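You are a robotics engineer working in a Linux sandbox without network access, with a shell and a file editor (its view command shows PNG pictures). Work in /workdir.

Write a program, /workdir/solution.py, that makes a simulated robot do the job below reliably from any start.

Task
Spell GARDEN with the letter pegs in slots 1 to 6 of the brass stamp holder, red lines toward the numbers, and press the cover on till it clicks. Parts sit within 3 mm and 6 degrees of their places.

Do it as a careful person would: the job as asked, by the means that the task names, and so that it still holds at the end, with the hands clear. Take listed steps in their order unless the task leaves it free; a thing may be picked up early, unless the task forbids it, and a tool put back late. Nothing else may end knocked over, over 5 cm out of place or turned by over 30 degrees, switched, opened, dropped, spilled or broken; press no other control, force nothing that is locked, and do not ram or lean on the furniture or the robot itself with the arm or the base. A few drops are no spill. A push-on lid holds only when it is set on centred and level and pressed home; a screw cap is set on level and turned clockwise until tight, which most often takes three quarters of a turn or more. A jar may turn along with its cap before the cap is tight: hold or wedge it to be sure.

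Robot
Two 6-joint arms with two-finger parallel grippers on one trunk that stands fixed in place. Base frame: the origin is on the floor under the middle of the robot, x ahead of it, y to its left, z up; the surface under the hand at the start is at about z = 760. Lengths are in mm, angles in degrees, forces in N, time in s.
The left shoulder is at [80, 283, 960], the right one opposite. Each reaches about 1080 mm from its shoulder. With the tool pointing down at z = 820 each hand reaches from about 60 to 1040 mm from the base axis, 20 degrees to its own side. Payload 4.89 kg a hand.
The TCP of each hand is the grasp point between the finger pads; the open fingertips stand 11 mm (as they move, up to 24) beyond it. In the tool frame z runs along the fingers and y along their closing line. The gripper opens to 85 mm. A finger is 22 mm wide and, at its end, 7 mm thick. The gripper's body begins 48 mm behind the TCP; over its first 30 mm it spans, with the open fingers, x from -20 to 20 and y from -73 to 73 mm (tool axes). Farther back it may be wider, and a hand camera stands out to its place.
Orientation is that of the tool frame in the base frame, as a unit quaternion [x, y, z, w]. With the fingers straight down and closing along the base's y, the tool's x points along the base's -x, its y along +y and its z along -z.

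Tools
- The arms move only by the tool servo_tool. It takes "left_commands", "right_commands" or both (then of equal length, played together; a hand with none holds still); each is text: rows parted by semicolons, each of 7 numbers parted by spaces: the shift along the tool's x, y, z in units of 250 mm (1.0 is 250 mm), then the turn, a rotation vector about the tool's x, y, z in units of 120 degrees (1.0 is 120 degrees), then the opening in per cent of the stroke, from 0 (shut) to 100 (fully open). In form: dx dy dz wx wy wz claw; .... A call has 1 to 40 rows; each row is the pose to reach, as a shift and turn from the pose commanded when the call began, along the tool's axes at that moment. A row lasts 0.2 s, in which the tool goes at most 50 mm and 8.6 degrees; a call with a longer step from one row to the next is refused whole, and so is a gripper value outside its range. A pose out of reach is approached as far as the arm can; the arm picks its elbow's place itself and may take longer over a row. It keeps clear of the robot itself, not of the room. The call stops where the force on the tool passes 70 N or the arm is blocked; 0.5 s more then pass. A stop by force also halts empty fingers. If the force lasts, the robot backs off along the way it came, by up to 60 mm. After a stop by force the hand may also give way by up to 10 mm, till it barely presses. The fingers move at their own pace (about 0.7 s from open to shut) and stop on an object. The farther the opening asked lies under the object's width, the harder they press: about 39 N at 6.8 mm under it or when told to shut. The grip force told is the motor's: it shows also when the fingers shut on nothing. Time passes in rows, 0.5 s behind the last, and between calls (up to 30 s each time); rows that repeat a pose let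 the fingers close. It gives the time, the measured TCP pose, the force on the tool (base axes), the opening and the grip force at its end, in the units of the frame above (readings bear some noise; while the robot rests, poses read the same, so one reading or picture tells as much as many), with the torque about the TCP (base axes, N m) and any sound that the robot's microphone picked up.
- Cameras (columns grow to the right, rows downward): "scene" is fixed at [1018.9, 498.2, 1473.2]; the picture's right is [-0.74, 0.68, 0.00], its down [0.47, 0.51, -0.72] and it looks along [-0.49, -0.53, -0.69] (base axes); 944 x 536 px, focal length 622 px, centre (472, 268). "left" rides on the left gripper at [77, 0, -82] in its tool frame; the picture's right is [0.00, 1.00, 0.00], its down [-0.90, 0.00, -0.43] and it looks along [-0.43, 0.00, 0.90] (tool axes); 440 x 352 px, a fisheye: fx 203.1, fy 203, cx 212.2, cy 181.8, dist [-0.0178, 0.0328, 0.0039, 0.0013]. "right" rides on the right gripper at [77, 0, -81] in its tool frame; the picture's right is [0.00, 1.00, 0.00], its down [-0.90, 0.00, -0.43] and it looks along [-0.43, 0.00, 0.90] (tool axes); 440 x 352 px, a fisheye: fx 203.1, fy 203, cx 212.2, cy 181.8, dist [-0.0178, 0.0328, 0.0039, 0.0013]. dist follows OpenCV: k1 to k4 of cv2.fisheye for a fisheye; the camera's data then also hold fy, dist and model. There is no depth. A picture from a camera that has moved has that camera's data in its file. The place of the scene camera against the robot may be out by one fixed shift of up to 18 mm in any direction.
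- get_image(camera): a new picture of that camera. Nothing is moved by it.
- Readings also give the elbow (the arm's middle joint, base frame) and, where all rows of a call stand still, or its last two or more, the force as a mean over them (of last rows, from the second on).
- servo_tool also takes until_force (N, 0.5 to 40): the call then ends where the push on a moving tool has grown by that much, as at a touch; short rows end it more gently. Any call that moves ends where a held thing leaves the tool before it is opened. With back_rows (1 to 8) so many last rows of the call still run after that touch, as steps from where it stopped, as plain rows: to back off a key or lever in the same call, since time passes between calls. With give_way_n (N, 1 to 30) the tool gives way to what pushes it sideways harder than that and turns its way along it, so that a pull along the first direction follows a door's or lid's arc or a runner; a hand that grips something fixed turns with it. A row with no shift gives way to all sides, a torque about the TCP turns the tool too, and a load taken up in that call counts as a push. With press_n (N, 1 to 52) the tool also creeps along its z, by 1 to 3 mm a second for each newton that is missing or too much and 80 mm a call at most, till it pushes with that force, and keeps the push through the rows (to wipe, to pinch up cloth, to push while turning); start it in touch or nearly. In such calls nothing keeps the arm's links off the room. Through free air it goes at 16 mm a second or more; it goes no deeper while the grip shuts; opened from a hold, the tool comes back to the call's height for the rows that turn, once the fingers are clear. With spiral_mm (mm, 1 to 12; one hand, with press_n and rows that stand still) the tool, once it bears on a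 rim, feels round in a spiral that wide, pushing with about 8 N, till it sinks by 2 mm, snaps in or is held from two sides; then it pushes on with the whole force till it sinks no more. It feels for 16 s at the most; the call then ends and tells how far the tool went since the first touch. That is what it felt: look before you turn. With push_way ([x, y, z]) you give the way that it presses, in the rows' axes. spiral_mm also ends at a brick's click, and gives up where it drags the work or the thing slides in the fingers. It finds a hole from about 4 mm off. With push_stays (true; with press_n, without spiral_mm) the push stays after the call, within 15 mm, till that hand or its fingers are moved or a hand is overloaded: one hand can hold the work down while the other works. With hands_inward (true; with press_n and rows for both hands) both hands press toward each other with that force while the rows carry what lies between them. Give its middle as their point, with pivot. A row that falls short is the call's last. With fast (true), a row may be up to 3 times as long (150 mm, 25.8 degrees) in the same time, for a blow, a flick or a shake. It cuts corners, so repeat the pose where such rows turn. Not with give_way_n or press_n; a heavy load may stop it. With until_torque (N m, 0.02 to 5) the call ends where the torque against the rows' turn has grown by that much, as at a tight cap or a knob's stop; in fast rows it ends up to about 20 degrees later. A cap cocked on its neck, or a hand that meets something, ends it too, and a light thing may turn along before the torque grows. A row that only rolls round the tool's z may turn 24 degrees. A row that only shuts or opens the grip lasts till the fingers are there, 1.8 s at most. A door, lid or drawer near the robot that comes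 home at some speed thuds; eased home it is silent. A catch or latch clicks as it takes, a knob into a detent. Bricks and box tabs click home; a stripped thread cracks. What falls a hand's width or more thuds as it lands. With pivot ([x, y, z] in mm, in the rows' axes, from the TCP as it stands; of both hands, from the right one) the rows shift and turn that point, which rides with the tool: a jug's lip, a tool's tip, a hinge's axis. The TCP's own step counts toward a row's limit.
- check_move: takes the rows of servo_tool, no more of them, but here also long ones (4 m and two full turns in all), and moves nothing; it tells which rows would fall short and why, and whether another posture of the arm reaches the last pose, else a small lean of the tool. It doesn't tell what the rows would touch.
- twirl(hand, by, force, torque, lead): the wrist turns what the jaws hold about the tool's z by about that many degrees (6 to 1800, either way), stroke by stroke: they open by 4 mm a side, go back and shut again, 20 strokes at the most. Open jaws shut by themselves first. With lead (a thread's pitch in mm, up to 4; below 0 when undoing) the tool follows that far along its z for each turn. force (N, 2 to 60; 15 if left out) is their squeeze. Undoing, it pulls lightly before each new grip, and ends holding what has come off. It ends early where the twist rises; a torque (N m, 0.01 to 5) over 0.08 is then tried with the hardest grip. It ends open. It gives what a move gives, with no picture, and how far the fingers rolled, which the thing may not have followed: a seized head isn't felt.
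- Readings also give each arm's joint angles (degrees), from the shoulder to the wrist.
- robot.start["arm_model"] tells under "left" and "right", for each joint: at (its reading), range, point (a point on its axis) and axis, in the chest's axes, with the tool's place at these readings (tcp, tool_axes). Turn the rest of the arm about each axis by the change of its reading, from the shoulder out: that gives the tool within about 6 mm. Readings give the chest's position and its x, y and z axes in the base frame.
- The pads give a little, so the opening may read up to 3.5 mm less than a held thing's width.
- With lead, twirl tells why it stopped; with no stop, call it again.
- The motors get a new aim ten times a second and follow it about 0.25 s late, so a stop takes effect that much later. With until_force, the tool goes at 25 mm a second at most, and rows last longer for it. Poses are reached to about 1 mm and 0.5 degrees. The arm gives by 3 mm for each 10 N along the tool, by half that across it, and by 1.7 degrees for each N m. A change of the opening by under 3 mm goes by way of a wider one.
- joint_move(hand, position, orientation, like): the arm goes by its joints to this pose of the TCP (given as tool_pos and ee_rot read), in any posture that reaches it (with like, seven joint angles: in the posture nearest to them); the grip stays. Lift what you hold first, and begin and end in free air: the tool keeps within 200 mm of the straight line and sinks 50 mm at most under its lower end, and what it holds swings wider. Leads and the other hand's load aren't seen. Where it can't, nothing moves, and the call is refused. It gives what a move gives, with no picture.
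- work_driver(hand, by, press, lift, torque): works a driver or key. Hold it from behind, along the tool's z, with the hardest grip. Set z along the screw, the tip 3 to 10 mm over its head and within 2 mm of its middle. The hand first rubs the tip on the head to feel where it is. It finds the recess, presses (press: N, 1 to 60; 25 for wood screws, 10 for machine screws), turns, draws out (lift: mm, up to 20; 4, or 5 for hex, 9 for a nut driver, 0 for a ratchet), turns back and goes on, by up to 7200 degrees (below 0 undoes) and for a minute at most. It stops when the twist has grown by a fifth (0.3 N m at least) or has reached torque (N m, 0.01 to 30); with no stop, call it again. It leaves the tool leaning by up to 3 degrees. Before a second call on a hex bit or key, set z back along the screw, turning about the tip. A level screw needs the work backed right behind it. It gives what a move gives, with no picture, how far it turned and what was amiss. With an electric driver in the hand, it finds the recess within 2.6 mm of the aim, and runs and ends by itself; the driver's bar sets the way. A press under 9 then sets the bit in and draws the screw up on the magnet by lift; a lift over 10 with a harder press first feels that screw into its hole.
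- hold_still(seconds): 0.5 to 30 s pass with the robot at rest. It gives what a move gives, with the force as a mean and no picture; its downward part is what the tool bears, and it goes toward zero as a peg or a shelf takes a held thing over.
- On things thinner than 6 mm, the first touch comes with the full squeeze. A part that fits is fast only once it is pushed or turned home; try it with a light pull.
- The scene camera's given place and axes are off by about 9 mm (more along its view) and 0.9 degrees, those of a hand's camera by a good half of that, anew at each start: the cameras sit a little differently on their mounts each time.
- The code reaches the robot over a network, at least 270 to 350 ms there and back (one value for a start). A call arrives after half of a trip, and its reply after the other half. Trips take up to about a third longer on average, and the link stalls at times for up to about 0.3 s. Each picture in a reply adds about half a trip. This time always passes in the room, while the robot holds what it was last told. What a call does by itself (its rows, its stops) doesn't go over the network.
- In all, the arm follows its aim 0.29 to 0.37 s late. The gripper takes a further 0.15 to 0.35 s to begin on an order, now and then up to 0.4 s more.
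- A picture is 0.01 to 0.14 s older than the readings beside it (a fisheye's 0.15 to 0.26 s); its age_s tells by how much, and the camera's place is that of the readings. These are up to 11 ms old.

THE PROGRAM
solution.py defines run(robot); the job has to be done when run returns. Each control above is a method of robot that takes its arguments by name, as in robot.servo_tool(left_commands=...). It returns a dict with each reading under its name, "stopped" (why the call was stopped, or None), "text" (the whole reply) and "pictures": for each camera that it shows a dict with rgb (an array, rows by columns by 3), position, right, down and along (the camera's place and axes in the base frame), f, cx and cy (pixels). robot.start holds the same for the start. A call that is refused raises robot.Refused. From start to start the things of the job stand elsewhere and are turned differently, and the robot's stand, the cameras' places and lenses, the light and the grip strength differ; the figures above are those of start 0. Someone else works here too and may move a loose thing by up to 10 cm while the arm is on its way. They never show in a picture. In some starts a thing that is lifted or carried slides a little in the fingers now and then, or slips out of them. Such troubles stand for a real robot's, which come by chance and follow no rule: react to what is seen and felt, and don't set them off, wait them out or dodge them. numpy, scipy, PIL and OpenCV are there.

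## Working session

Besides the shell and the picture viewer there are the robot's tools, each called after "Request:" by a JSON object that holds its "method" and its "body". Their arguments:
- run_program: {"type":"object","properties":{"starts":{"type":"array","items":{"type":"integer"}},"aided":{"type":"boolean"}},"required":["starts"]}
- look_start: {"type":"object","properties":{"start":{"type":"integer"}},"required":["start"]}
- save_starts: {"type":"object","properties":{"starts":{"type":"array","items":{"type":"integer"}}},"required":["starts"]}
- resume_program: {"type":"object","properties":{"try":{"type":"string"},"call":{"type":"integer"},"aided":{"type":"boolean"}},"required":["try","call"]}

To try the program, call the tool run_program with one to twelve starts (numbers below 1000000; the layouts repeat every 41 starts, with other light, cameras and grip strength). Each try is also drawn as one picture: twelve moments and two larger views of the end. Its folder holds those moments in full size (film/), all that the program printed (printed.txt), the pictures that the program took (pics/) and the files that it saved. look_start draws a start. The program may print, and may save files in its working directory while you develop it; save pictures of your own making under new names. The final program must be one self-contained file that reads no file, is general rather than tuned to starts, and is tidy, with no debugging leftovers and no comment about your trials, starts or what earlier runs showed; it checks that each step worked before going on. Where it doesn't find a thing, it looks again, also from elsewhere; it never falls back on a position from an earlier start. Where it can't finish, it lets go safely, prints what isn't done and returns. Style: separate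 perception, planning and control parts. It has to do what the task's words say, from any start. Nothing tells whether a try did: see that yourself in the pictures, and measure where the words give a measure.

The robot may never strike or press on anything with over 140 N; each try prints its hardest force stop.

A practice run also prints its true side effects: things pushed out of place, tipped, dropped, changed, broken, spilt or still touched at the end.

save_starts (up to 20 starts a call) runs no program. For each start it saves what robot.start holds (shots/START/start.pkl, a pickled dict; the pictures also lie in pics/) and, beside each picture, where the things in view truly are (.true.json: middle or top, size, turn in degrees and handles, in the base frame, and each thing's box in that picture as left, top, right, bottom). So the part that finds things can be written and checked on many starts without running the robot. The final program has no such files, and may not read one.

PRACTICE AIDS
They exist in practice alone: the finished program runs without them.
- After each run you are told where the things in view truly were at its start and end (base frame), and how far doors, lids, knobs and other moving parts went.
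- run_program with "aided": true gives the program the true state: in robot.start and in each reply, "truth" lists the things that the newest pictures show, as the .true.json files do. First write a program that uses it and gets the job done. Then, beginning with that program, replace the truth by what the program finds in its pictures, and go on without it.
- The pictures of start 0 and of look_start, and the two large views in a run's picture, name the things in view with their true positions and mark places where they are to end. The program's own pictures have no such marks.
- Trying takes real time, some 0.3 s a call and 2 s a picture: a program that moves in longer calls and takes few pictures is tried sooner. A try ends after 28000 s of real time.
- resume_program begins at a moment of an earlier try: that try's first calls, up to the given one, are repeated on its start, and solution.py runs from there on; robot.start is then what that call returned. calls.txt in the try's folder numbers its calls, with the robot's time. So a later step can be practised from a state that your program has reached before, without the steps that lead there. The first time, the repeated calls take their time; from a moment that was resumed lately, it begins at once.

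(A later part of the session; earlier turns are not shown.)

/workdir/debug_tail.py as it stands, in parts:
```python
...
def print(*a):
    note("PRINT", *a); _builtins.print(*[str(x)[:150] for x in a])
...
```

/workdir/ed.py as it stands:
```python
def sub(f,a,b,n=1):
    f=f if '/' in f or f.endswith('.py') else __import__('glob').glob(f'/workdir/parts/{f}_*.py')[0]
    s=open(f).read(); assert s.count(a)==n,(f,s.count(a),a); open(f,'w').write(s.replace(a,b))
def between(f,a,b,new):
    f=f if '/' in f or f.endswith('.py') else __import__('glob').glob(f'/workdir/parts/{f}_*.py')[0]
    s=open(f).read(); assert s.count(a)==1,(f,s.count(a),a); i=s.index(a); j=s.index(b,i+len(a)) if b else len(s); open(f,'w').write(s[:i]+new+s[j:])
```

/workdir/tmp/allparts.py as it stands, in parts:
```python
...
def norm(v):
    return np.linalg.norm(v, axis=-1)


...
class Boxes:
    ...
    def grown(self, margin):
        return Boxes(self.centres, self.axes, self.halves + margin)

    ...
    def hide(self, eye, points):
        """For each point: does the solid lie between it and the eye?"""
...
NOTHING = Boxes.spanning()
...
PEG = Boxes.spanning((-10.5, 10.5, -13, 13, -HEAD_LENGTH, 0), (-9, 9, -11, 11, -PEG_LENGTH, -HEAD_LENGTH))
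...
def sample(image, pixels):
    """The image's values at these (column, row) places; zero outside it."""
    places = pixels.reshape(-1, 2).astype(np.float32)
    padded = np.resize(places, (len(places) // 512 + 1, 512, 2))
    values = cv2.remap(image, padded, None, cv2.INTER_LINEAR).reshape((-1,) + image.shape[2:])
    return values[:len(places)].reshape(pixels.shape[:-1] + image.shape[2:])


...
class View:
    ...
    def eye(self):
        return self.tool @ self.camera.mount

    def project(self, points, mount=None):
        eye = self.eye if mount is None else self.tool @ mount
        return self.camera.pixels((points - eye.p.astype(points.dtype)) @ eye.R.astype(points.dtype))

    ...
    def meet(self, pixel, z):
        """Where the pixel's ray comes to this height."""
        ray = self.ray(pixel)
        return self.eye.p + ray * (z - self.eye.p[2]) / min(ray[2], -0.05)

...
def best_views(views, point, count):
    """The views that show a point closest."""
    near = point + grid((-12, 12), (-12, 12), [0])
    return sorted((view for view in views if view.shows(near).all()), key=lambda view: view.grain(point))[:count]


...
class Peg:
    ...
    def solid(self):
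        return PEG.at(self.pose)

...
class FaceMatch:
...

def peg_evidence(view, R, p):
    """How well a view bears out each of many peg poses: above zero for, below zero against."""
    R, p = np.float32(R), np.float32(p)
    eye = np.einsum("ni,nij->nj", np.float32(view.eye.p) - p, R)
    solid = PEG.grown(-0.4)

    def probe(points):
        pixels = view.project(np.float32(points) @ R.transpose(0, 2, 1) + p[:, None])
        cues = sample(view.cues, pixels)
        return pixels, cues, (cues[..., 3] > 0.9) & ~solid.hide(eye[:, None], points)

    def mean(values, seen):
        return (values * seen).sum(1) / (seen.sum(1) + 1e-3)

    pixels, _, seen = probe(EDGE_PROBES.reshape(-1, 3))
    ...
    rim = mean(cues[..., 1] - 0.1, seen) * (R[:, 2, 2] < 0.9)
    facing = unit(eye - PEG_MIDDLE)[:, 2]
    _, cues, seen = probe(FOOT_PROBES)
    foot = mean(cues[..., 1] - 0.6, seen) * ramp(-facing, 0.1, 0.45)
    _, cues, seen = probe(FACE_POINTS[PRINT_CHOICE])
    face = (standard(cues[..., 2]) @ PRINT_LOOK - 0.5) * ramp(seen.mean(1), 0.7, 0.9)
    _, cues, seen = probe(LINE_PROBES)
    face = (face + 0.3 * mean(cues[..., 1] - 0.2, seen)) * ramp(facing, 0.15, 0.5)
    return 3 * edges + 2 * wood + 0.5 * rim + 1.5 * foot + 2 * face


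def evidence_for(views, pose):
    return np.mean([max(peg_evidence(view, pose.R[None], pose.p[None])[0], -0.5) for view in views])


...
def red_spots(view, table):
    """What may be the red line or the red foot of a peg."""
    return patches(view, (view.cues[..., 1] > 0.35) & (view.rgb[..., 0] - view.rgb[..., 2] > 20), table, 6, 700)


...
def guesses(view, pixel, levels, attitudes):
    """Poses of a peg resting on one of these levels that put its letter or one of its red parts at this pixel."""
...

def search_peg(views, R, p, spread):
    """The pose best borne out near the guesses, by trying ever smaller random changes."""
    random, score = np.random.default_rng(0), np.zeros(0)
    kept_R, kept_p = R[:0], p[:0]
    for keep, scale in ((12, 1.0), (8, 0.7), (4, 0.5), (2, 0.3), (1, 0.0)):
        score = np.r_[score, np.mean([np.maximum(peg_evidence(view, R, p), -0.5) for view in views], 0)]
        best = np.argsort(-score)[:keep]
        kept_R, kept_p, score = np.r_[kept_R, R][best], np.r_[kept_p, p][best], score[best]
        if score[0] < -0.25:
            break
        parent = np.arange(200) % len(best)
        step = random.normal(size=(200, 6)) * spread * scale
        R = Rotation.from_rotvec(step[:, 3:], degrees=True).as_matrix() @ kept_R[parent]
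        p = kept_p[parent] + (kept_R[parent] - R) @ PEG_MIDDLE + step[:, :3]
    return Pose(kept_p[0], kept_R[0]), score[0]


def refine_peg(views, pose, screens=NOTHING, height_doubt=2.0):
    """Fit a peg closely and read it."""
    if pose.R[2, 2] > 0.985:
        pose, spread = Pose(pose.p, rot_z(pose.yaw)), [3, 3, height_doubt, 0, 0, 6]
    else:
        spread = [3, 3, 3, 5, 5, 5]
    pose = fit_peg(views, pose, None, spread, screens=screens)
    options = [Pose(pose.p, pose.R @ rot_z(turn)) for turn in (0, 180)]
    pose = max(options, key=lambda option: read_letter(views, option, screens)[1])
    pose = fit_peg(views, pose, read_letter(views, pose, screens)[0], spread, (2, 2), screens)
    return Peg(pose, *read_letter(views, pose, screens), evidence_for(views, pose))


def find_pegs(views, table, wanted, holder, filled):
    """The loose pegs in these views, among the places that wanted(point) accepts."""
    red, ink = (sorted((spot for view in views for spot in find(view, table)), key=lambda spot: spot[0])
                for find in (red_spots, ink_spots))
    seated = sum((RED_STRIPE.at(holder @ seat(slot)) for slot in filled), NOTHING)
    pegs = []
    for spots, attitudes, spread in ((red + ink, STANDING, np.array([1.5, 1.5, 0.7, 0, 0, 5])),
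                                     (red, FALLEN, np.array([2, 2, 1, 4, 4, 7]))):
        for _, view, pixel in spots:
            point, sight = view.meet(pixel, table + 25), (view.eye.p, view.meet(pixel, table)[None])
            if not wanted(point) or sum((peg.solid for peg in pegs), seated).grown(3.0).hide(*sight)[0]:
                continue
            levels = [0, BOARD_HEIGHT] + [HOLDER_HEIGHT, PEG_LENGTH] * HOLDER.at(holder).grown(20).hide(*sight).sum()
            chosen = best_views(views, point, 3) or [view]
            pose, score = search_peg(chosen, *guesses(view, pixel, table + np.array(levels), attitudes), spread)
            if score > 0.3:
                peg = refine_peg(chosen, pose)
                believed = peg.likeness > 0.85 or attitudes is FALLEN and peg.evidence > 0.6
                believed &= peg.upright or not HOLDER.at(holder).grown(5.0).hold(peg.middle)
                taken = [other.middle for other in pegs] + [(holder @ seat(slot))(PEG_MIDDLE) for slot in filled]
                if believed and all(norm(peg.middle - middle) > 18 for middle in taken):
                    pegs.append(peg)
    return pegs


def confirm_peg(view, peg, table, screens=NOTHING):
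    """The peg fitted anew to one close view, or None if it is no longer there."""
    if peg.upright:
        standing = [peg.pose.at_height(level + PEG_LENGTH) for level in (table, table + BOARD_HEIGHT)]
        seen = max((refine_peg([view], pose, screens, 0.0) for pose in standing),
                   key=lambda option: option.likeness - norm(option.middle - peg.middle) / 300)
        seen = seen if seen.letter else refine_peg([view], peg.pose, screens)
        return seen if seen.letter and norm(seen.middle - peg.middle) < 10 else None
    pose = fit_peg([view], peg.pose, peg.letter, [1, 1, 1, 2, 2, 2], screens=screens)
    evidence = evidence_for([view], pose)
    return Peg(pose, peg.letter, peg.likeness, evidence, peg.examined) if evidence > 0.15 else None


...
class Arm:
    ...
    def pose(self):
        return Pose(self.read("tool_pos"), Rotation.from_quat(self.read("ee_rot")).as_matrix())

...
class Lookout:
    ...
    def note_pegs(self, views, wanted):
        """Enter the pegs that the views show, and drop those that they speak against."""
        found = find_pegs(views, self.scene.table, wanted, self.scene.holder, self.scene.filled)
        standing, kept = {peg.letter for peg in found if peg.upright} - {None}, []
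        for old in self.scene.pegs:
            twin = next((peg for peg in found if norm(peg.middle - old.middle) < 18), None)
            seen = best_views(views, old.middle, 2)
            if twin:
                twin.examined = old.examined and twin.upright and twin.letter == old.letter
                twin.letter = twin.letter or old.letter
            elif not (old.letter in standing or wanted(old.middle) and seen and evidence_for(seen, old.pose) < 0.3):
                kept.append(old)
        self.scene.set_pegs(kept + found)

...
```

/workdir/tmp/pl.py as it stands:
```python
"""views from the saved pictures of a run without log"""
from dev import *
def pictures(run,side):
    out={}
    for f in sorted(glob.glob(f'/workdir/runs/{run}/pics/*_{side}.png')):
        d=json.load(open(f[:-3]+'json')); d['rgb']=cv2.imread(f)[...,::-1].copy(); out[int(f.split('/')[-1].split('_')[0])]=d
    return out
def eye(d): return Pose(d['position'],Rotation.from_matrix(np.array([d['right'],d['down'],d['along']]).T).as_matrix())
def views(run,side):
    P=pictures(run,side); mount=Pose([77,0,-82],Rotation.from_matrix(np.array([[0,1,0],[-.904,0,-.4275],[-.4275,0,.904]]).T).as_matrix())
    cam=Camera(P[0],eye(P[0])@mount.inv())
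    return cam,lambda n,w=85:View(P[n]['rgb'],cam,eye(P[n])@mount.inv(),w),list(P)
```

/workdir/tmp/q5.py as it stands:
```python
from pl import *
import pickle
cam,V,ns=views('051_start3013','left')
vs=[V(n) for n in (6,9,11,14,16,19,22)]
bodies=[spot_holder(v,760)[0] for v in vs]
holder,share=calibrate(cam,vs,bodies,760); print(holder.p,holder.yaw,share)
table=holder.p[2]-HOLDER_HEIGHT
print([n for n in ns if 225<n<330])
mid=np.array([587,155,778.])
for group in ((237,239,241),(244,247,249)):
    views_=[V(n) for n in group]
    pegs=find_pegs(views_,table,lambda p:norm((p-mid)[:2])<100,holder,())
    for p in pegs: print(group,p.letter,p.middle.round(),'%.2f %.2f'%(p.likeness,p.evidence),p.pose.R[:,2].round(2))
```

View /workdir/tmp/a.png

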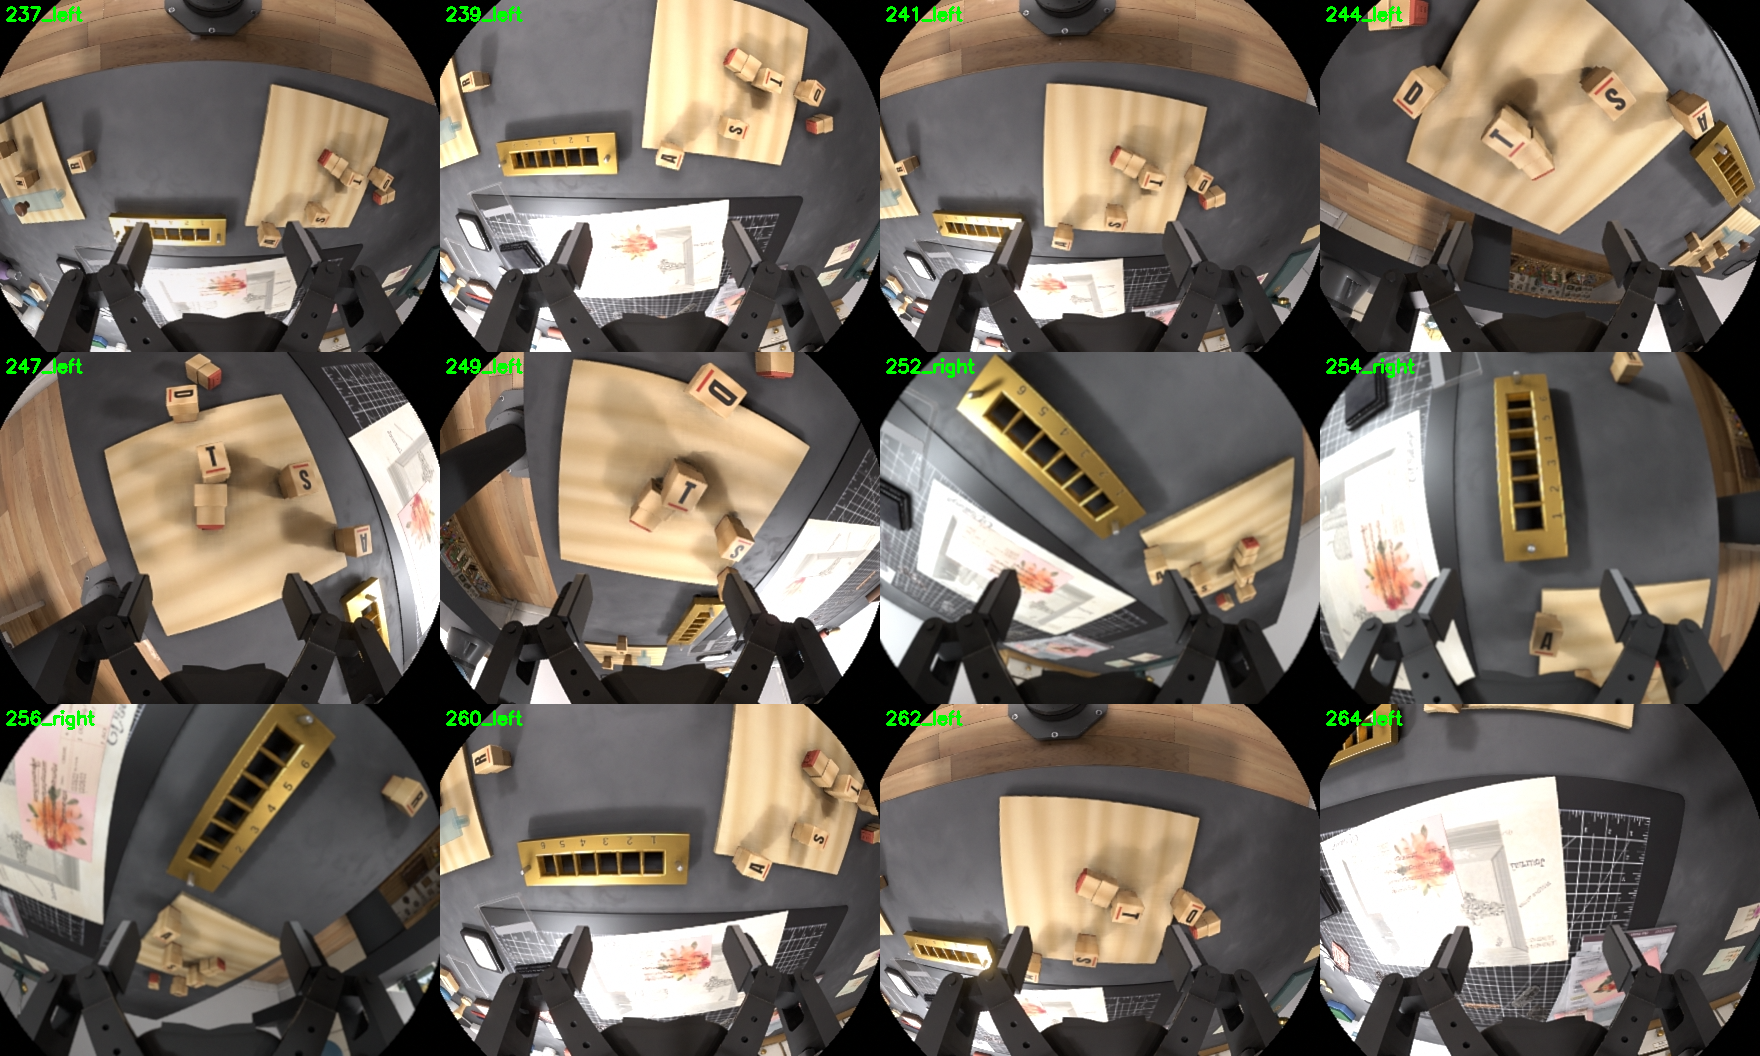

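```bash
cd /workdir; cat parts/a_geometry* parts/c_views*
```

```text
"""Spell GARDEN with letter pegs in the brass stamp holder and press the cover on.

Lengths are in mm, angles in degrees, forces in N. The parts of this file: geometry, shapes
of the things, perception, planning, control, and the job that ties them together.
"""
import itertools
from dataclasses import dataclass
from functools import cached_property, lru_cache

import cv2
import numpy as np
from scipy.spatial.transform import Rotation

WORD = "GARDEN"


# ======================================================================================
# Geometry
# ======================================================================================

UP = np.array([0.0, 0.0, 1.0])
DOWN = np.diag([-1.0, 1.0, -1.0])


def rot(vector):
    """The rotation matrix of a rotation vector."""
    return cv2.Rodrigues(np.radians(np.asarray(vector, float)))[0]


def rot_z(angle):
    return rot([0, 0, angle])


def turn_of(R):
    """The rotation vector of a rotation matrix."""
    return Rotation.from_matrix(R).as_rotvec(degrees=True)


def norm(v):
    return np.linalg.norm(v, axis=-1)


def unit(v):
    return v / (norm(v)[..., None] + 1e-9)


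def wrap(angle):
    return (angle + 180.0) % 360.0 - 180.0


def heading(v):
    return np.degrees(np.arctan2(v[1], v[0]))


def grid(*axes):
    """All combinations of the given coordinates, one point a row."""
    return np.stack(np.meshgrid(*axes, indexing="ij"), -1).reshape(-1, len(axes)).astype(float)


class Pose:
    """A rigid placement; calling it maps points from its own frame to the outer one."""

    def __init__(self, p=(0, 0, 0), R=None):
        self.p = np.array(p, float)
        self.R = np.eye(3) if R is None else np.array(R, float)

    def __matmul__(self, other):
        return Pose(self(other.p), self.R @ other.R)

    def __call__(self, points):
        return np.asarray(points, float) @ self.R.T + self.p

    def inv(self):
        return Pose(-self.p @ self.R, self.R.T)

    def shifted(self, shift):
        return Pose(self.p + shift, self.R)

    def at_height(self, z):
        return Pose([self.p[0], self.p[1], z], self.R)

    def nudged(self, step):
        """Shifted by step[:3] and turned about its own origin by step[3:], in outer axes."""
        return Pose(self.p + step[:3], rot(step[3:]) @ self.R)

    def apart(self, other):
        """Distance and angle to another pose."""
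        return norm(self.p - other.p), norm(turn_of(self.R @ other.R.T))

    @property
    def yaw(self):
        return heading(self.R[:, 0])


def is_at(pose, goal, distance=2.5, angle=5.0):
    return bool(np.all(np.array(pose.apart(goal)) <= [distance, angle]))


class Boxes:
    """A solid made of oriented boxes."""

    def __init__(self, centres, axes, halves):
        self.centres, self.axes, self.halves = centres, axes, halves

    @staticmethod
    def spanning(*spans):
        """Boxes along the axes, each given as (x0, x1, y0, y1, z0, z1)."""
        spans = np.array(spans, float).reshape(-1, 3, 2)
        return Boxes(spans.mean(2), np.tile(np.eye(3), (len(spans), 1, 1)), np.ptp(spans, axis=2) / 2)

    def __add__(self, other):
        return Boxes(np.r_[self.centres, other.centres], np.r_[self.axes, other.axes],
                     np.r_[self.halves, other.halves])

    def __getitem__(self, which):
        return Boxes(self.centres[which], self.axes[which], self.halves[which])

    def at(self, pose):
        return Boxes(pose(self.centres), self.axes @ pose.R.T, self.halves)

    def grown(self, margin):
        return Boxes(self.centres, self.axes, self.halves + margin)

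    @property
    def corners(self):
        return self.centres[:, None] + (grid(*[(-1, 1)] * 3) * self.halves[:, None]) @ self.axes

    def gap(self, other, enough=30.0):
        """The least separation from another solid, capped; below zero where they overlap."""
        offsets = other.centres - self.centres[:, None]
        i, j = np.nonzero(norm(offsets) < norm(self.halves)[:, None] + norm(other.halves) + enough)
        a, b = self.axes[i], other.axes[j]
        ways = np.concatenate([a, b, unit(np.cross(a[:, :, None], b[:, None]).reshape(-1, 9, 3))], 1)
        extents = np.concatenate([a * self.halves[i, :, None], b * other.halves[j, :, None]], 1)
        gaps = np.abs(ways @ offsets[i, j, :, None])[..., 0] - np.abs(ways @ extents.transpose(0, 2, 1)).sum(2)
        return np.where(norm(ways) > 0.9, gaps, -np.inf).max(1).min(initial=enough)

    def hold(self, point):
        return (np.abs(self.axes @ (point - self.centres)[..., None])[..., 0] < self.halves).all(1).any()

    def hide(self, eye, points):
        """For each point: does the solid lie between it and the eye?"""
        ways = points - eye
        hidden = np.zeros(ways.shape[:-1], bool)
        for centre, axes, half in zip(self.centres, self.axes, self.halves):
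            enter, leave = 0.0, 1.0
            for axis, extent in zip(axes, half):
                speed = 1 / (ways @ axis + 1e-9)
                middle, span = (centre - eye) @ axis * speed, extent * np.abs(speed)
                enter, leave = np.maximum(enter, middle - span), np.minimum(leave, middle + span)
            hidden |= enter < leave
        return hidden


NOTHING = Boxes.spanning()


# ======================================================================================
# Perception: pictures and the fitting of shapes to them
# ======================================================================================

class Camera:
    """A hand's fisheye camera; mount is its pose in the tool frame."""

    FIELD = 60.0

    def __init__(self, picture, tool):
        axes = np.array([picture["right"], picture["down"], picture["along"]]).T
        self.given_mount = tool.inv() @ Pose(picture["position"], Rotation.from_matrix(axes).as_matrix())
        self.mount = self.given_mount
        self.focal = np.array([picture["f"], picture["fy"]], np.float32)
        self.centre = np.array([picture["cx"], picture["cy"]], np.float32)
        self.dist = np.array(picture["dist"], np.float32)
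        rows, columns = picture["rgb"].shape[:2]
        self.rays = self.directions(grid(range(rows), range(columns))[:, ::-1]).reshape(rows, columns, 3)
        self.field = np.pad(np.float32(self.rays[3:-3, 3:-3, 2] > np.cos(np.radians(self.FIELD))), 3)

    def spread(self, angle):
        k, square = self.dist, angle * angle
        return angle * (1 + square * (k[0] + square * (k[1] + square * (k[2] + square * k[3]))))

    def pixels(self, points):
        radius = np.sqrt(points[..., 0] ** 2 + points[..., 1] ** 2) + 1e-6
        scale = self.spread(np.arctan2(radius, points[..., 2])) / radius
        return points[..., :2] * scale[..., None] * self.focal + self.centre

    def directions(self, pixels):
        flat = (pixels - self.centre) / self.focal
        angles = np.linspace(0, np.pi / 2, 400)
        angle = np.interp(norm(flat), self.spread(angles), angles)[..., None]
        return np.concatenate([unit(flat) * np.sin(angle), np.cos(angle)], -1)


def sample(image, pixels):
    """The image's values at these (column, row) places; zero outside it."""
    places = pixels.reshape(-1, 2).astype(np.float32)
    padded = np.resize(places, (len(places) // 512 + 1, 512, 2))
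    values = cv2.remap(image, padded, None, cv2.INTER_LINEAR).reshape((-1,) + image.shape[2:])
    return values[:len(places)].reshape(pixels.shape[:-1] + image.shape[2:])


def blurred(image, sigma):
    return cv2.GaussianBlur(image, (0, 0), sigma)


def ramp(value, low, high):
    """0 at low, 1 at high, level beyond them."""
    return np.clip((value - low) / (high - low), 0, 1)


def tint(rgb, weights):
    """A mix of the colour channels, as a share of the brightness."""
    return rgb @ np.float32(weights) / (rgb.max(-1) + 30)


REDNESS, WARMTH, YELLOWNESS, BLUENESS = (1, -2, 1), (1, 0, -1), (0, 1, -1), (-1, 0.6, 0.4)


class View:
    """A picture from a hand, with the tool's pose and opening at that time."""

    def __init__(self, rgb, camera, tool, opening):
        self.camera, self.tool, self.gripper = camera, tool, hand(round(opening))[:7].grown(0.5)
        self.rgb = self.balanced(rgb.astype(np.float32))

    @staticmethod
    def balanced(rgb):
        """Take out the colour cast: the table and the gripper are grey."""
        greyish = (np.ptp(rgb, axis=2) < 0.25 * rgb.max(2)) & (rgb.max(2) > 30) & (rgb.max(2) < 170)
        if greyish.sum() < 500:
            return rgb
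        cast = np.median(rgb[greyish] / rgb[greyish].mean(1, keepdims=True), axis=0)
        return np.minimum(rgb * (cast.max() / cast), 255)

    @property
    def eye(self):
        return self.tool @ self.camera.mount

    def project(self, points, mount=None):
        eye = self.eye if mount is None else self.tool @ mount
        return self.camera.pixels((points - eye.p.astype(points.dtype)) @ eye.R.astype(points.dtype))

    def ray(self, pixel):
        return self.eye.R @ self.camera.directions(np.asarray(pixel, float))

    def meet(self, pixel, z):
        """Where the pixel's ray comes to this height."""
        ray = self.ray(pixel)
        return self.eye.p + ray * (z - self.eye.p[2]) / min(ray[2], -0.05)

    @cached_property
    def open_field(self):
        """1 where the picture shows the room, 0 where it shows the hand or the lens's rim."""
        mount, rays = self.camera.mount, self.camera.rays[::2, ::2]
        hidden = self.gripper.hide(mount.p, mount(300 * rays.reshape(-1, 3))).reshape(rays.shape[:2])
        return cv2.resize(np.float32(~hidden), self.rgb.shape[1::-1]) * self.camera.field

    @cached_property
    def cues(self):
        """Per pixel: how wooden, how red, how green-bright, and whether the room shows."""
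        redness = tint(blurred(self.rgb, 0.7), REDNESS)
        around = (cv2.medianBlur(np.uint8(np.clip(128 + 250 * redness, 0, 255)), 15) - np.float32(128)) / 250
        red = ramp(redness - np.clip(around, -0.15, 0.1), 0.02, 0.25)
        wooden = ramp(tint(self.rgb, WARMTH), 0.04, 0.14) * ramp(redness, 0.3, 0.15)
        wooden = np.maximum(wooden, 0.7 * ramp(self.rgb[..., 0], 240, 252))
        return np.dstack([wooden, red, blurred(self.rgb[..., 1], 0.8), self.open_field])

    @cached_property
    def slopes(self):
        """Per pixel: the gradients of brightness and of warmth, along columns and rows."""
        rgb = blurred(self.rgb, 1.0)
        layers = [np.log(rgb[..., 1] + 25), 2 * tint(rgb, WARMTH)]
        return np.dstack([slope for layer in layers for slope in np.gradient(layer)[::-1]])

    def grain(self, point):
        """The size of a pixel at this point."""
        return norm(point - self.eye.p) / self.camera.focal[0]

    def shows(self, points, screens=NOTHING):
        hidden = (self.gripper.at(self.tool) + screens).hide(self.eye.p, points)
        return (sample(self.camera.field, self.project(points)) > 0.9) & ~hidden

    def level_patch(self, z):
        """A square of points at this height over which the view looks; rows run along x."""
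        ticks = np.arange(-240, 240, 2.5)
        return grid(ticks, ticks, [0]).reshape(len(ticks), -1, 3) + self.meet((self.camera.centre[0], 130), z)

    def colours_at(self, points):
        pixels = self.project(points)
        return sample(blurred(self.rgb, 0.8), pixels), sample(self.open_field, pixels) > 0.9


def best_views(views, point, count):
    """The views that show a point closest."""
    near = point + grid((-12, 12), (-12, 12), [0])
    return sorted((view for view in views if view.shows(near).all()), key=lambda view: view.grain(point))[:count]


class Outline:
    """Points on a thing's edges, and the rule by which an edge shows in a picture.

    Each point has a tangent and the normals of the two faces that meet there. contrast
    rates the step between the colours just inside and just outside the edge.
    """

    def __init__(self, edges, spacing, contrast, rim_only=False, solid=NOTHING):
        rows = []
        for a, b, one, two in np.array(edges, float):
            count = max(1, round(norm(b - a) / spacing))
            rows += [(a + (b - a) * (i + 1) / (count + 1), unit(b - a), one, two) for i in range(count)]
        self.points, self.tangents, self.one, self.two = np.array(rows).transpose(1, 0, 2)
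        self.contrast, self.rim_only, self.solid = contrast, rim_only, solid.grown(-0.3)

    def marks(self, view, pose, reach, screens=NOTHING):
        """Look across each visible edge point for the edge, up to reach pixels away."""
        eye = pose.inv()(view.eye.p)
        one, two = (np.sum((eye - self.points) * normal, 1) > 0 for normal in (self.one, self.two))
        seen = (one ^ two if self.rim_only else one | two) & ~self.solid.hide(eye, self.points)
        seen &= view.shows(pose(self.points), screens + view.gripper.grown(2.0).at(view.tool))
        points, tangents = self.points[seen], self.tangents[seen]
        outward = np.where(one[:, None], self.two, self.one)[seen]
        pixels = view.project(pose(points))
        along = view.project(pose(points + tangents)) - pixels
        across = unit(along[:, ::-1] * [1, -1])
        across *= np.sign(np.sum(across * (view.project(pose(points + outward)) - pixels), 1))[:, None]
        steps = np.arange(-reach - 1.75, reach + 1.76, 0.25)
        places = pixels[:, None] + steps[:, None] * across[:, None]
        colours = np.mean([sample(view.rgb, places + k * along[:, None]) for k in (-1.5, 0, 1.5)], 0)
        rating, steps = self.contrast(colours[:, :-6], colours[:, 6:]), steps[3:-3]
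        best = (rating * (1 - 0.5 * (steps / (reach + 1)) ** 2)).argmax(1)
        peak = rating[np.arange(len(best)), best]
        weight = np.clip(rating - 0.7 * peak[:, None], 0, None) * (np.abs(steps - steps[best, None]) < 1.3)
        offset = weight @ steps / (weight.sum(1) + 1e-6)
        found = (peak > 4) & (np.abs(steps[best]) <= reach)
        return Marks(view, points, pixels + offset[:, None] * across, across, found * ramp(peak, 0, 20))


@dataclass
class Marks:
    """Edge points of a shape and the pixels at which a view shows them."""
    view: View
    points: np.ndarray
    pixels: np.ndarray
    across: np.ndarray
    weight: np.ndarray

    def misses(self, pose, mount=None):
        return np.sum((self.view.project(pose(self.points), mount) - self.pixels) * self.across, 1)

    def __call__(self, pose, mount=None):
        return self.misses(pose, mount) * self.weight / 0.5

    def hits(self, pose):
        return (self.weight > 0) & (np.abs(self.misses(pose)) < 1.0)


def box_edges(solid):
    """The edges of upright boxes, each as (start, end, normal, normal)."""
    edges = []
    for centre, half in zip(solid.centres, solid.halves):
        for k, (s, t) in itertools.product(range(3), grid((-1, 1), (-1, 1))):
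            along, one, two = np.roll(np.eye(3), k, 0) * [[1], [s], [t]]
            middle = centre + (one + two) * half
            edges.append((middle - along * half, middle + along * half, one, two))
    return edges


def settle(residuals, spread, step):
    """Improve a step so that it zeroes the residuals, outliers aside; spread is its likely size."""
    free = np.diag(spread)[np.flatnonzero(spread)]
    x, here = np.linalg.lstsq(free.T, step, rcond=None)[0], residuals(step)
    if not here.any():
        return step
    J = np.transpose([(residuals(step + 0.02 * way) - here) / 0.02 for way in free])
    change = np.zeros(len(free))
    for _ in range(12):
        left = here + J @ change
        weight = 1 / (1 + (left / max(1.0, 2 * np.median(np.abs(left[here != 0])))) ** 2)
        change = -np.linalg.solve(J.T * weight @ J + np.eye(len(free)), J.T * weight @ here + x)
    return step + change @ free


def fit(pose, spread, reaches, measure):
    """Move a pose to agree with the terms that measure(pose, reach) gives, in ever narrower bands.

    spread is the likely error of the pose: three shifts and three turns, in its own axes.
    """
    def moved(step):
        return pose @ Pose().nudged(step)

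    step = np.zeros(6)
    for reach in reaches:
        terms = measure(moved(step), reach)
        step = settle(lambda s: np.concatenate([term(moved(s)) for term in terms]), spread, step)
    return moved(step)


def agreement(outline, views, pose, screens=NOTHING):
    """The share of the visible edge points that lie on edges in the pictures."""
    hits = np.concatenate([outline.marks(view, pose, 2.0, screens).hits(pose) for view in views])
    return hits.sum() / max(len(hits), 20)


def best_match(points, *cues):
    """The level pose that suits all cues best, up to a half turn, and how well.

    A cue is a layer over the points and a pattern, a function of the thing's own x and y.
    """
    ticks = np.arange(-100, 100.1, points[1, 0, 0] - points[0, 0, 0])
    x, y = np.meshgrid(ticks, ticks, indexing="ij")
    scores = []
    for yaw in np.radians(np.arange(0, 180, 3)):
        u, v = x * np.cos(yaw) + y * np.sin(yaw), y * np.cos(yaw) - x * np.sin(yaw)
        scores.append(np.prod([cv2.filter2D(np.float32(layer), -1, np.float32(pattern(u, v))).clip(0)
                               for layer, pattern in cues], 0))
    turn, row, column = np.unravel_index(np.argmax(scores), np.shape(scores))
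    return Pose(points[row, column], rot_z(3 * turn)), scores[turn][row, column] ** (1 / len(cues))


def patch(inside, outside):
    """A pattern that averages over one region and takes off the average over another."""
    return inside / inside.sum() - outside / outside.sum()


def within(u, v, half_u, half_v):
    return (np.abs(u) < half_u) & (np.abs(v) < half_v)
```

```bash
cd /workdir; cat >> tmp/q5.py <<'EOF'
views_=[V(n) for n in (237,239,241)]
pegs=find_pegs(views_,table,lambda p:norm((p-mid)[:2])<100,holder,())
g=[p for p in pegs if not p.letter][0]
for n in (237,239,241,244,247,249):
    v=V(n); print(n,peg_evidence(v,g.pose.R[None],g.pose.p[None]), [(round(s[0],2),s[2].round()) for s in red_spots(v,table) if norm((v.meet(s[2],table+25)-mid)[:2])<50])
print(evidence_for(best_views([V(n) for n in (244,247,249)],g.middle,2),g.pose))
EOF
PYTHONPATH=.:tmp:$PYTHONPATH python tmp/q5.py | tail -7; grep -n "def best_views" -A12 parts/*
```

```text
237 [1.53] [(np.float64(1.35), array([324., 157.]))]
239 [1.26] [(np.float64(1.18), array([289.,  56.])), (np.float64(1.28), array([327.,  77.]))]
241 [1.26] [(np.float64(1.15), array([234., 155.])), (np.float64(1.25), array([266., 180.]))]
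244 [-0.69] [(np.float64(0.76), array([196., 149.])), (np.float64(0.83), array([223., 174.]))]
247 [0.91] [(np.float64(0.83), array([216., 118.])), (np.float64(0.79), array([210., 175.]))]
249 [-0.2] [(np.float64(0.78), array([237., 155.])), (np.float64(0.82), array([199., 174.]))]
-0.3491282864726784
parts/c_views.py:138:def best_views(views, point, count):
parts/c_views.py-139-    """The views that show a point closest."""
parts/c_views.py-140-    near = point + grid((-12, 12), (-12, 12), [0])
parts/c_views.py-141-    return sorted((view for view in views if view.shows(near).all()), key=lambda view: view.grain(point))[:count]
parts/c_views.py-142-
parts/c_views.py-143-
parts/c_views.py-144-class Outline:
parts/c_views.py-145-    """Points on a thing's edges, and the rule by which an edge shows in a picture.
parts/c_views.py-146-
parts/c_views.py-147-    Each point has a tangent and the normals of the two faces that meet there. contrast
parts/c_views.py-148-    rates the step between the colours just inside and just outside the edge.
parts/c_views.py-149-    """
parts/c_views.py-150-
```

```bash
cd /workdir; cat > solution.py <<'EOF'
def run(robot):
    s = robot.start
    print(s["text"][:900])
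    robot.get_image(camera="scene"); robot.get_image(camera="right")
EOF
```

```text
(no output)
```

Request:
{"method": "resume_program", "body": {"try": "051_start3020", "call": 118}}

```text
start 3020: the program ran to its end; ended at 300 s after 2 calls; force stops 0; side effects: wd r on the floor; picture: runs/052_start3020/film.png
truly, at the start (base frame, mm): stamp holder middle [625.0, -13.0, 777.0], turned -146.0 degrees; letter g peg middle [652.0, 309.0, 786.0], turned -159.0 degrees; letter a peg middle [653.0, 206.0, 786.0], turned -21.0 degrees; letter r peg middle [567.0, -395.0, 770.0], turned -85.0 degrees; letter d peg middle [546.0, 185.0, 786.0], turned 31.0 degrees; letter e peg middle [525.0, 308.0, 786.0], turned -170.0 degrees; letter n peg middle [479.0, -146.0, 773.0], turned 83.0 degrees; clear cover middle [675.0, -240.0, 793.0], turned -90.0 degrees; letter t peg middle [606.0, 294.0, 786.0], turned -2.0 degrees; letter s peg middle [671.0, 264.0, 786.0], turned 179.0 degrees; first letter board middle [613.0, 262.0, 764.0], turned -86.0 degrees; letter b peg middle [575.0, -240.0, 786.0], turned 93.0 degrees; second letter board middle [630.0, -240.0, 764.0], turned -90.0 degrees; square acrylic block middle [802.0, -172.0, 770.0], turned -77.0 degrees; long lettering stamp middle [802.0, -172.0, 764.0], turned 103.0 degrees
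truly, at the end (base frame, mm): stamp holder middle [625.0, -13.0, 777.0], turned -146.0 degrees; letter g peg middle [672.0, 16.0, 779.0], turned -146.0 degrees; letter a peg middle [653.0, 3.0, 779.0], turned -146.0 degrees; letter d peg middle [546.0, 185.0, 786.0], turned 31.0 degrees; letter e peg middle [525.0, 308.0, 786.0], turned -170.0 degrees; letter n peg middle [479.0, -146.0, 773.0], turned 83.0 degrees; clear cover middle [675.0, -240.0, 793.0], turned -90.0 degrees; letter b peg middle [574.0, -240.0, 786.0], turned 87.0 degrees; second letter board middle [630.0, -240.0, 764.0], turned -90.0 degrees; square acrylic block middle [802.0, -172.0, 770.0], turned -77.0 degrees; long lettering stamp middle [802.0, -172.0, 764.0], turned 103.0 degrees; ink pad lid middle [864.0, -278.0, 766.0], turned -4.0 degrees; letter t peg middle [606.0, 294.0, 786.0], turned -2.0 degrees; white tag middle [790.0, -610.0, 760.0], turned -96.0 degrees; first letter board middle [613.0, 262.0, 764.0], turned -86.0 degrees; letter s peg middle [671.0, 264.0, 786.0], turned 179.0 degrees
truly, parts that move: heat tool switch slides from 0 (shut) to 12 (open) mm: 0 at the start, 0 to 0 on the way, 0 at the end
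time: 298.5
left_tool_pos: [501.0, 529.1, 978.8]
left_ee_rot: [-0.001, 1.0, 0.0, 0.001]
left_contact_force: [0.6, -0.5, -0.4]
left_moment: [0.01, 0.01, 0.0]
left_grip_width: 84.8
left_finger_force: 0.1
left_joint angles: [-31.1, -3.0, 0.0, 117.7, 114.8, 90.0, -31.0]
left_elbow: [43.3, 405.5, 1383.3]
right_tool_pos: [585.0, -346.2, 882.9]
right_ee_rot: [0.429, 0.799, 0.419, -0.052]
right_contact_force: [0.9, 0.1, 0.0]
right_moment: [-0.01, -0.01, -0.02]
right_grip_width: 13.6
right_finger_force: 0.1
right_joint angles: [-28.8, 15.9, 0.0, 127.5, 134.4, 40.7, 23.5]
right_elbow: [163.6, -469.2, 1368.8]
right joints allow a turn about the tool's z of: [150.0, -190.0]
chest position: [0.2, -0.0, 959.9]
chest axes: [[1.0, 0.0, 0.0001], [0.0, 1.0, -0.0001], [-0.0001, 0.0001, 1.0]]
heard: thud, thud, thud
stopped in row 11 (right hand): the held thing left the tool; the commanded pose is now the
```

```bash
cd /workdir; cat > tmp/e1.py <<'EOF'
from ed import *
sub('e','''def peg_evidence(view, R, p):
    """How well a view bears out each of many peg poses: above zero for, below zero against."""
''','''def peg_evidence(view, R, p, screens):
    """How well a view bears out each of many peg poses: above zero for, below zero against, zero if screened."""
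''')
sub('e','''        pixels = view.project(np.float32(points) @ R.transpose(0, 2, 1) + p[:, None])
        cues = sample(view.cues, pixels)
        return pixels, cues, (cues[..., 3] > 0.9) & ~solid.hide(eye[:, None], points)
''','''        places = np.float32(points) @ R.transpose(0, 2, 1) + p[:, None]
        pixels = view.project(places)
        cues = sample(view.cues, pixels)
        in_sight = (cues[..., 3] > 0.9) & ~solid.hide(eye[:, None], points)
        screened = screens.hide(view.eye.p, places)
        shares.append(1 - mean(screened, in_sight))
        return pixels, cues, in_sight & ~screened
''')
sub('e','''    solid = PEG.grown(-0.4)

    def probe''','''    solid, shares = PEG.grown(-0.4), []

    def probe''')
sub('e','''    return 3 * edges + 2 * wood + 0.5 * rim + 1.5 * foot + 2 * face
''','''    return (3 * edges + 2 * wood + 0.5 * rim + 1.5 * foot + 2 * face) * shares[0]
''')
sub('e','''def evidence_for(views, pose):
    return np.mean([max(peg_evidence(view, pose.R[None], pose.p[None])[0], -0.5) for view in views])
''','''def evidence_for(views, pose, screens):
    return np.mean([max(peg_evidence(view, pose.R[None], pose.p[None], screens)[0], -0.5) for view in views])


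def neighbours(pegs, point):
    """The pegs that stand near enough to a point to screen one that lies there."""
    return sum((peg.solid for peg in pegs if norm((peg.middle - point)[:2]) < 75), NOTHING)
''')
sub('e','def search_peg(views, R, p, spread):','def search_peg(views, R, p, spread, screens):')
sub('e','np.maximum(peg_evidence(view, R, p), -0.5)','np.maximum(peg_evidence(view, R, p, screens), -0.5)')
sub('e','evidence_for(views, pose))\n','evidence_for(views, pose, screens))\n')
sub('e','''            chosen = best_views(views, point, 3) or [view]
            pose, score = search_peg(chosen, *guesses(view, pixel, table + np.array(levels), attitudes), spread)
            if score > 0.3:
                peg = refine_peg(chosen, pose)
''','''            chosen, screens = best_views(views, point, 3) or [view], neighbours(pegs, point)
            R, p = guesses(view, pixel, table + np.array(levels), attitudes)
            pose, score = search_peg(chosen, R, p, spread, screens)
            if score > 0.3:
                peg = refine_peg(chosen, pose, screens)
''')
sub('e','evidence = evidence_for([view], pose)','evidence = evidence_for([view], pose, screens)')
sub('h','''            elif not (old.letter in standing or wanted(old.middle) and seen and evidence_for(seen, old.pose) < 0.3):
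''','''            elif not (old.letter in standing or wanted(old.middle) and seen and evidence_for(seen, old.pose, neighbours(found, old.middle)) < 0.3):
''')
EOF
PYTHONPATH=.:tmp:$PYTHONPATH python tmp/e1.py
sed -i 's/peg_evidence(v,g.pose.R\[None\],g.pose.p\[None\])/peg_evidence(v,g.pose.R[None],g.pose.p[None],neighbours([q for q in pegs if q is not g],g.middle))/; s/g.middle,2),g.pose))/g.middle,2),g.pose,neighbours([q for q in pegs if q is not g],g.middle)))/' tmp/q5.py
time PYTHONPATH=.:tmp:$PYTHONPATH python tmp/q5.py; ls runs | awk -F_ '{print $1}' | uniq -c | tail -25 | tr '\n' ' '; ls runs/*/log.pkl | wc -l;  ls runs/*/log.pkl | tail -50 | cut -d/ -f2 | tr '\n' ' '
```

```text
[702.87 -75.87 779.13] -89.38680350699103 0.9848484848484849
[226, 228, 230, 237, 239, 241, 244, 247, 249, 260, 262, 264, 266, 268, 270, 287, 289, 291, 293, 295, 297, 300, 302, 304, 306, 308, 310]
(237, 239, 241) S [662. 143. 786.] 0.96 1.33 [0. 0. 1.]
(237, 239, 241) T [603. 184. 785.] 0.96 0.86 [0. 0. 1.]
(237, 239, 241) None [588. 156. 776.] 0.00 1.33 [ 0.41  0.9  -0.13]
(244, 247, 249) S [662. 143. 786.] 0.98 1.55 [0. 0. 1.]
(244, 247, 249) T [603. 183. 786.] 0.99 1.25 [0. 0. 1.]
(244, 247, 249) D [605. 250. 786.] 0.98 1.87 [0. 0. 1.]
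237 [1.5] [(np.float64(1.35), array([324., 157.]))]
239 [1.28] [(np.float64(1.18), array([289.,  56.])), (np.float64(1.28), array([327.,  77.]))]
241 [1.21] [(np.float64(1.15), array([234., 155.])), (np.float64(1.25), array([266., 180.]))]
244 [0.03] [(np.float64(0.76), array([196., 149.])), (np.float64(0.83), array([223., 174.]))]
247 [0.89] [(np.float64(0.83), array([216., 118.])), (np.float64(0.79), array([210., 175.]))]
249 [0.1] [(np.float64(0.78), array([237., 155.])), (np.float64(0.82), array([199., 174.]))]
0.06382314903383886
      1 028       1 029      12 030      12 031      12 032       1 033      12 034      12 035       9 036       2 037       1 038       1 039       1 040       1 041       1 042       1 043       1 044       1 045       1 046      12 047       1 048      12 049      12 050      12 051       1 052 121
030_start80 030_start81 031_start111 031_start112 031_start113 031_start114 031_start115 031_start116 031_start117 031_start118 031_start119 031_start120 031_start121 031_start122 032_start123 032_start124 032_start125 032_start126 032_start127 032_start128 032_start129 032_start130 032_start131 032_start132 032_start133 032_start134 033_start123 037_start1026 037_start1028 039_start1026 040_start1026 041_start1026 042_start1026 043_start1026 044_start1026 045_start1026 046_start1026 047_start135 047_start136 047_start137 047_start138 047_start139 047_start140 047_start141 047_start142 047_start143 047_start144 047_start145 047_start146 048_start144 
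real	0m9.550s
user	0m9.457s
sys	0m0.195s
```

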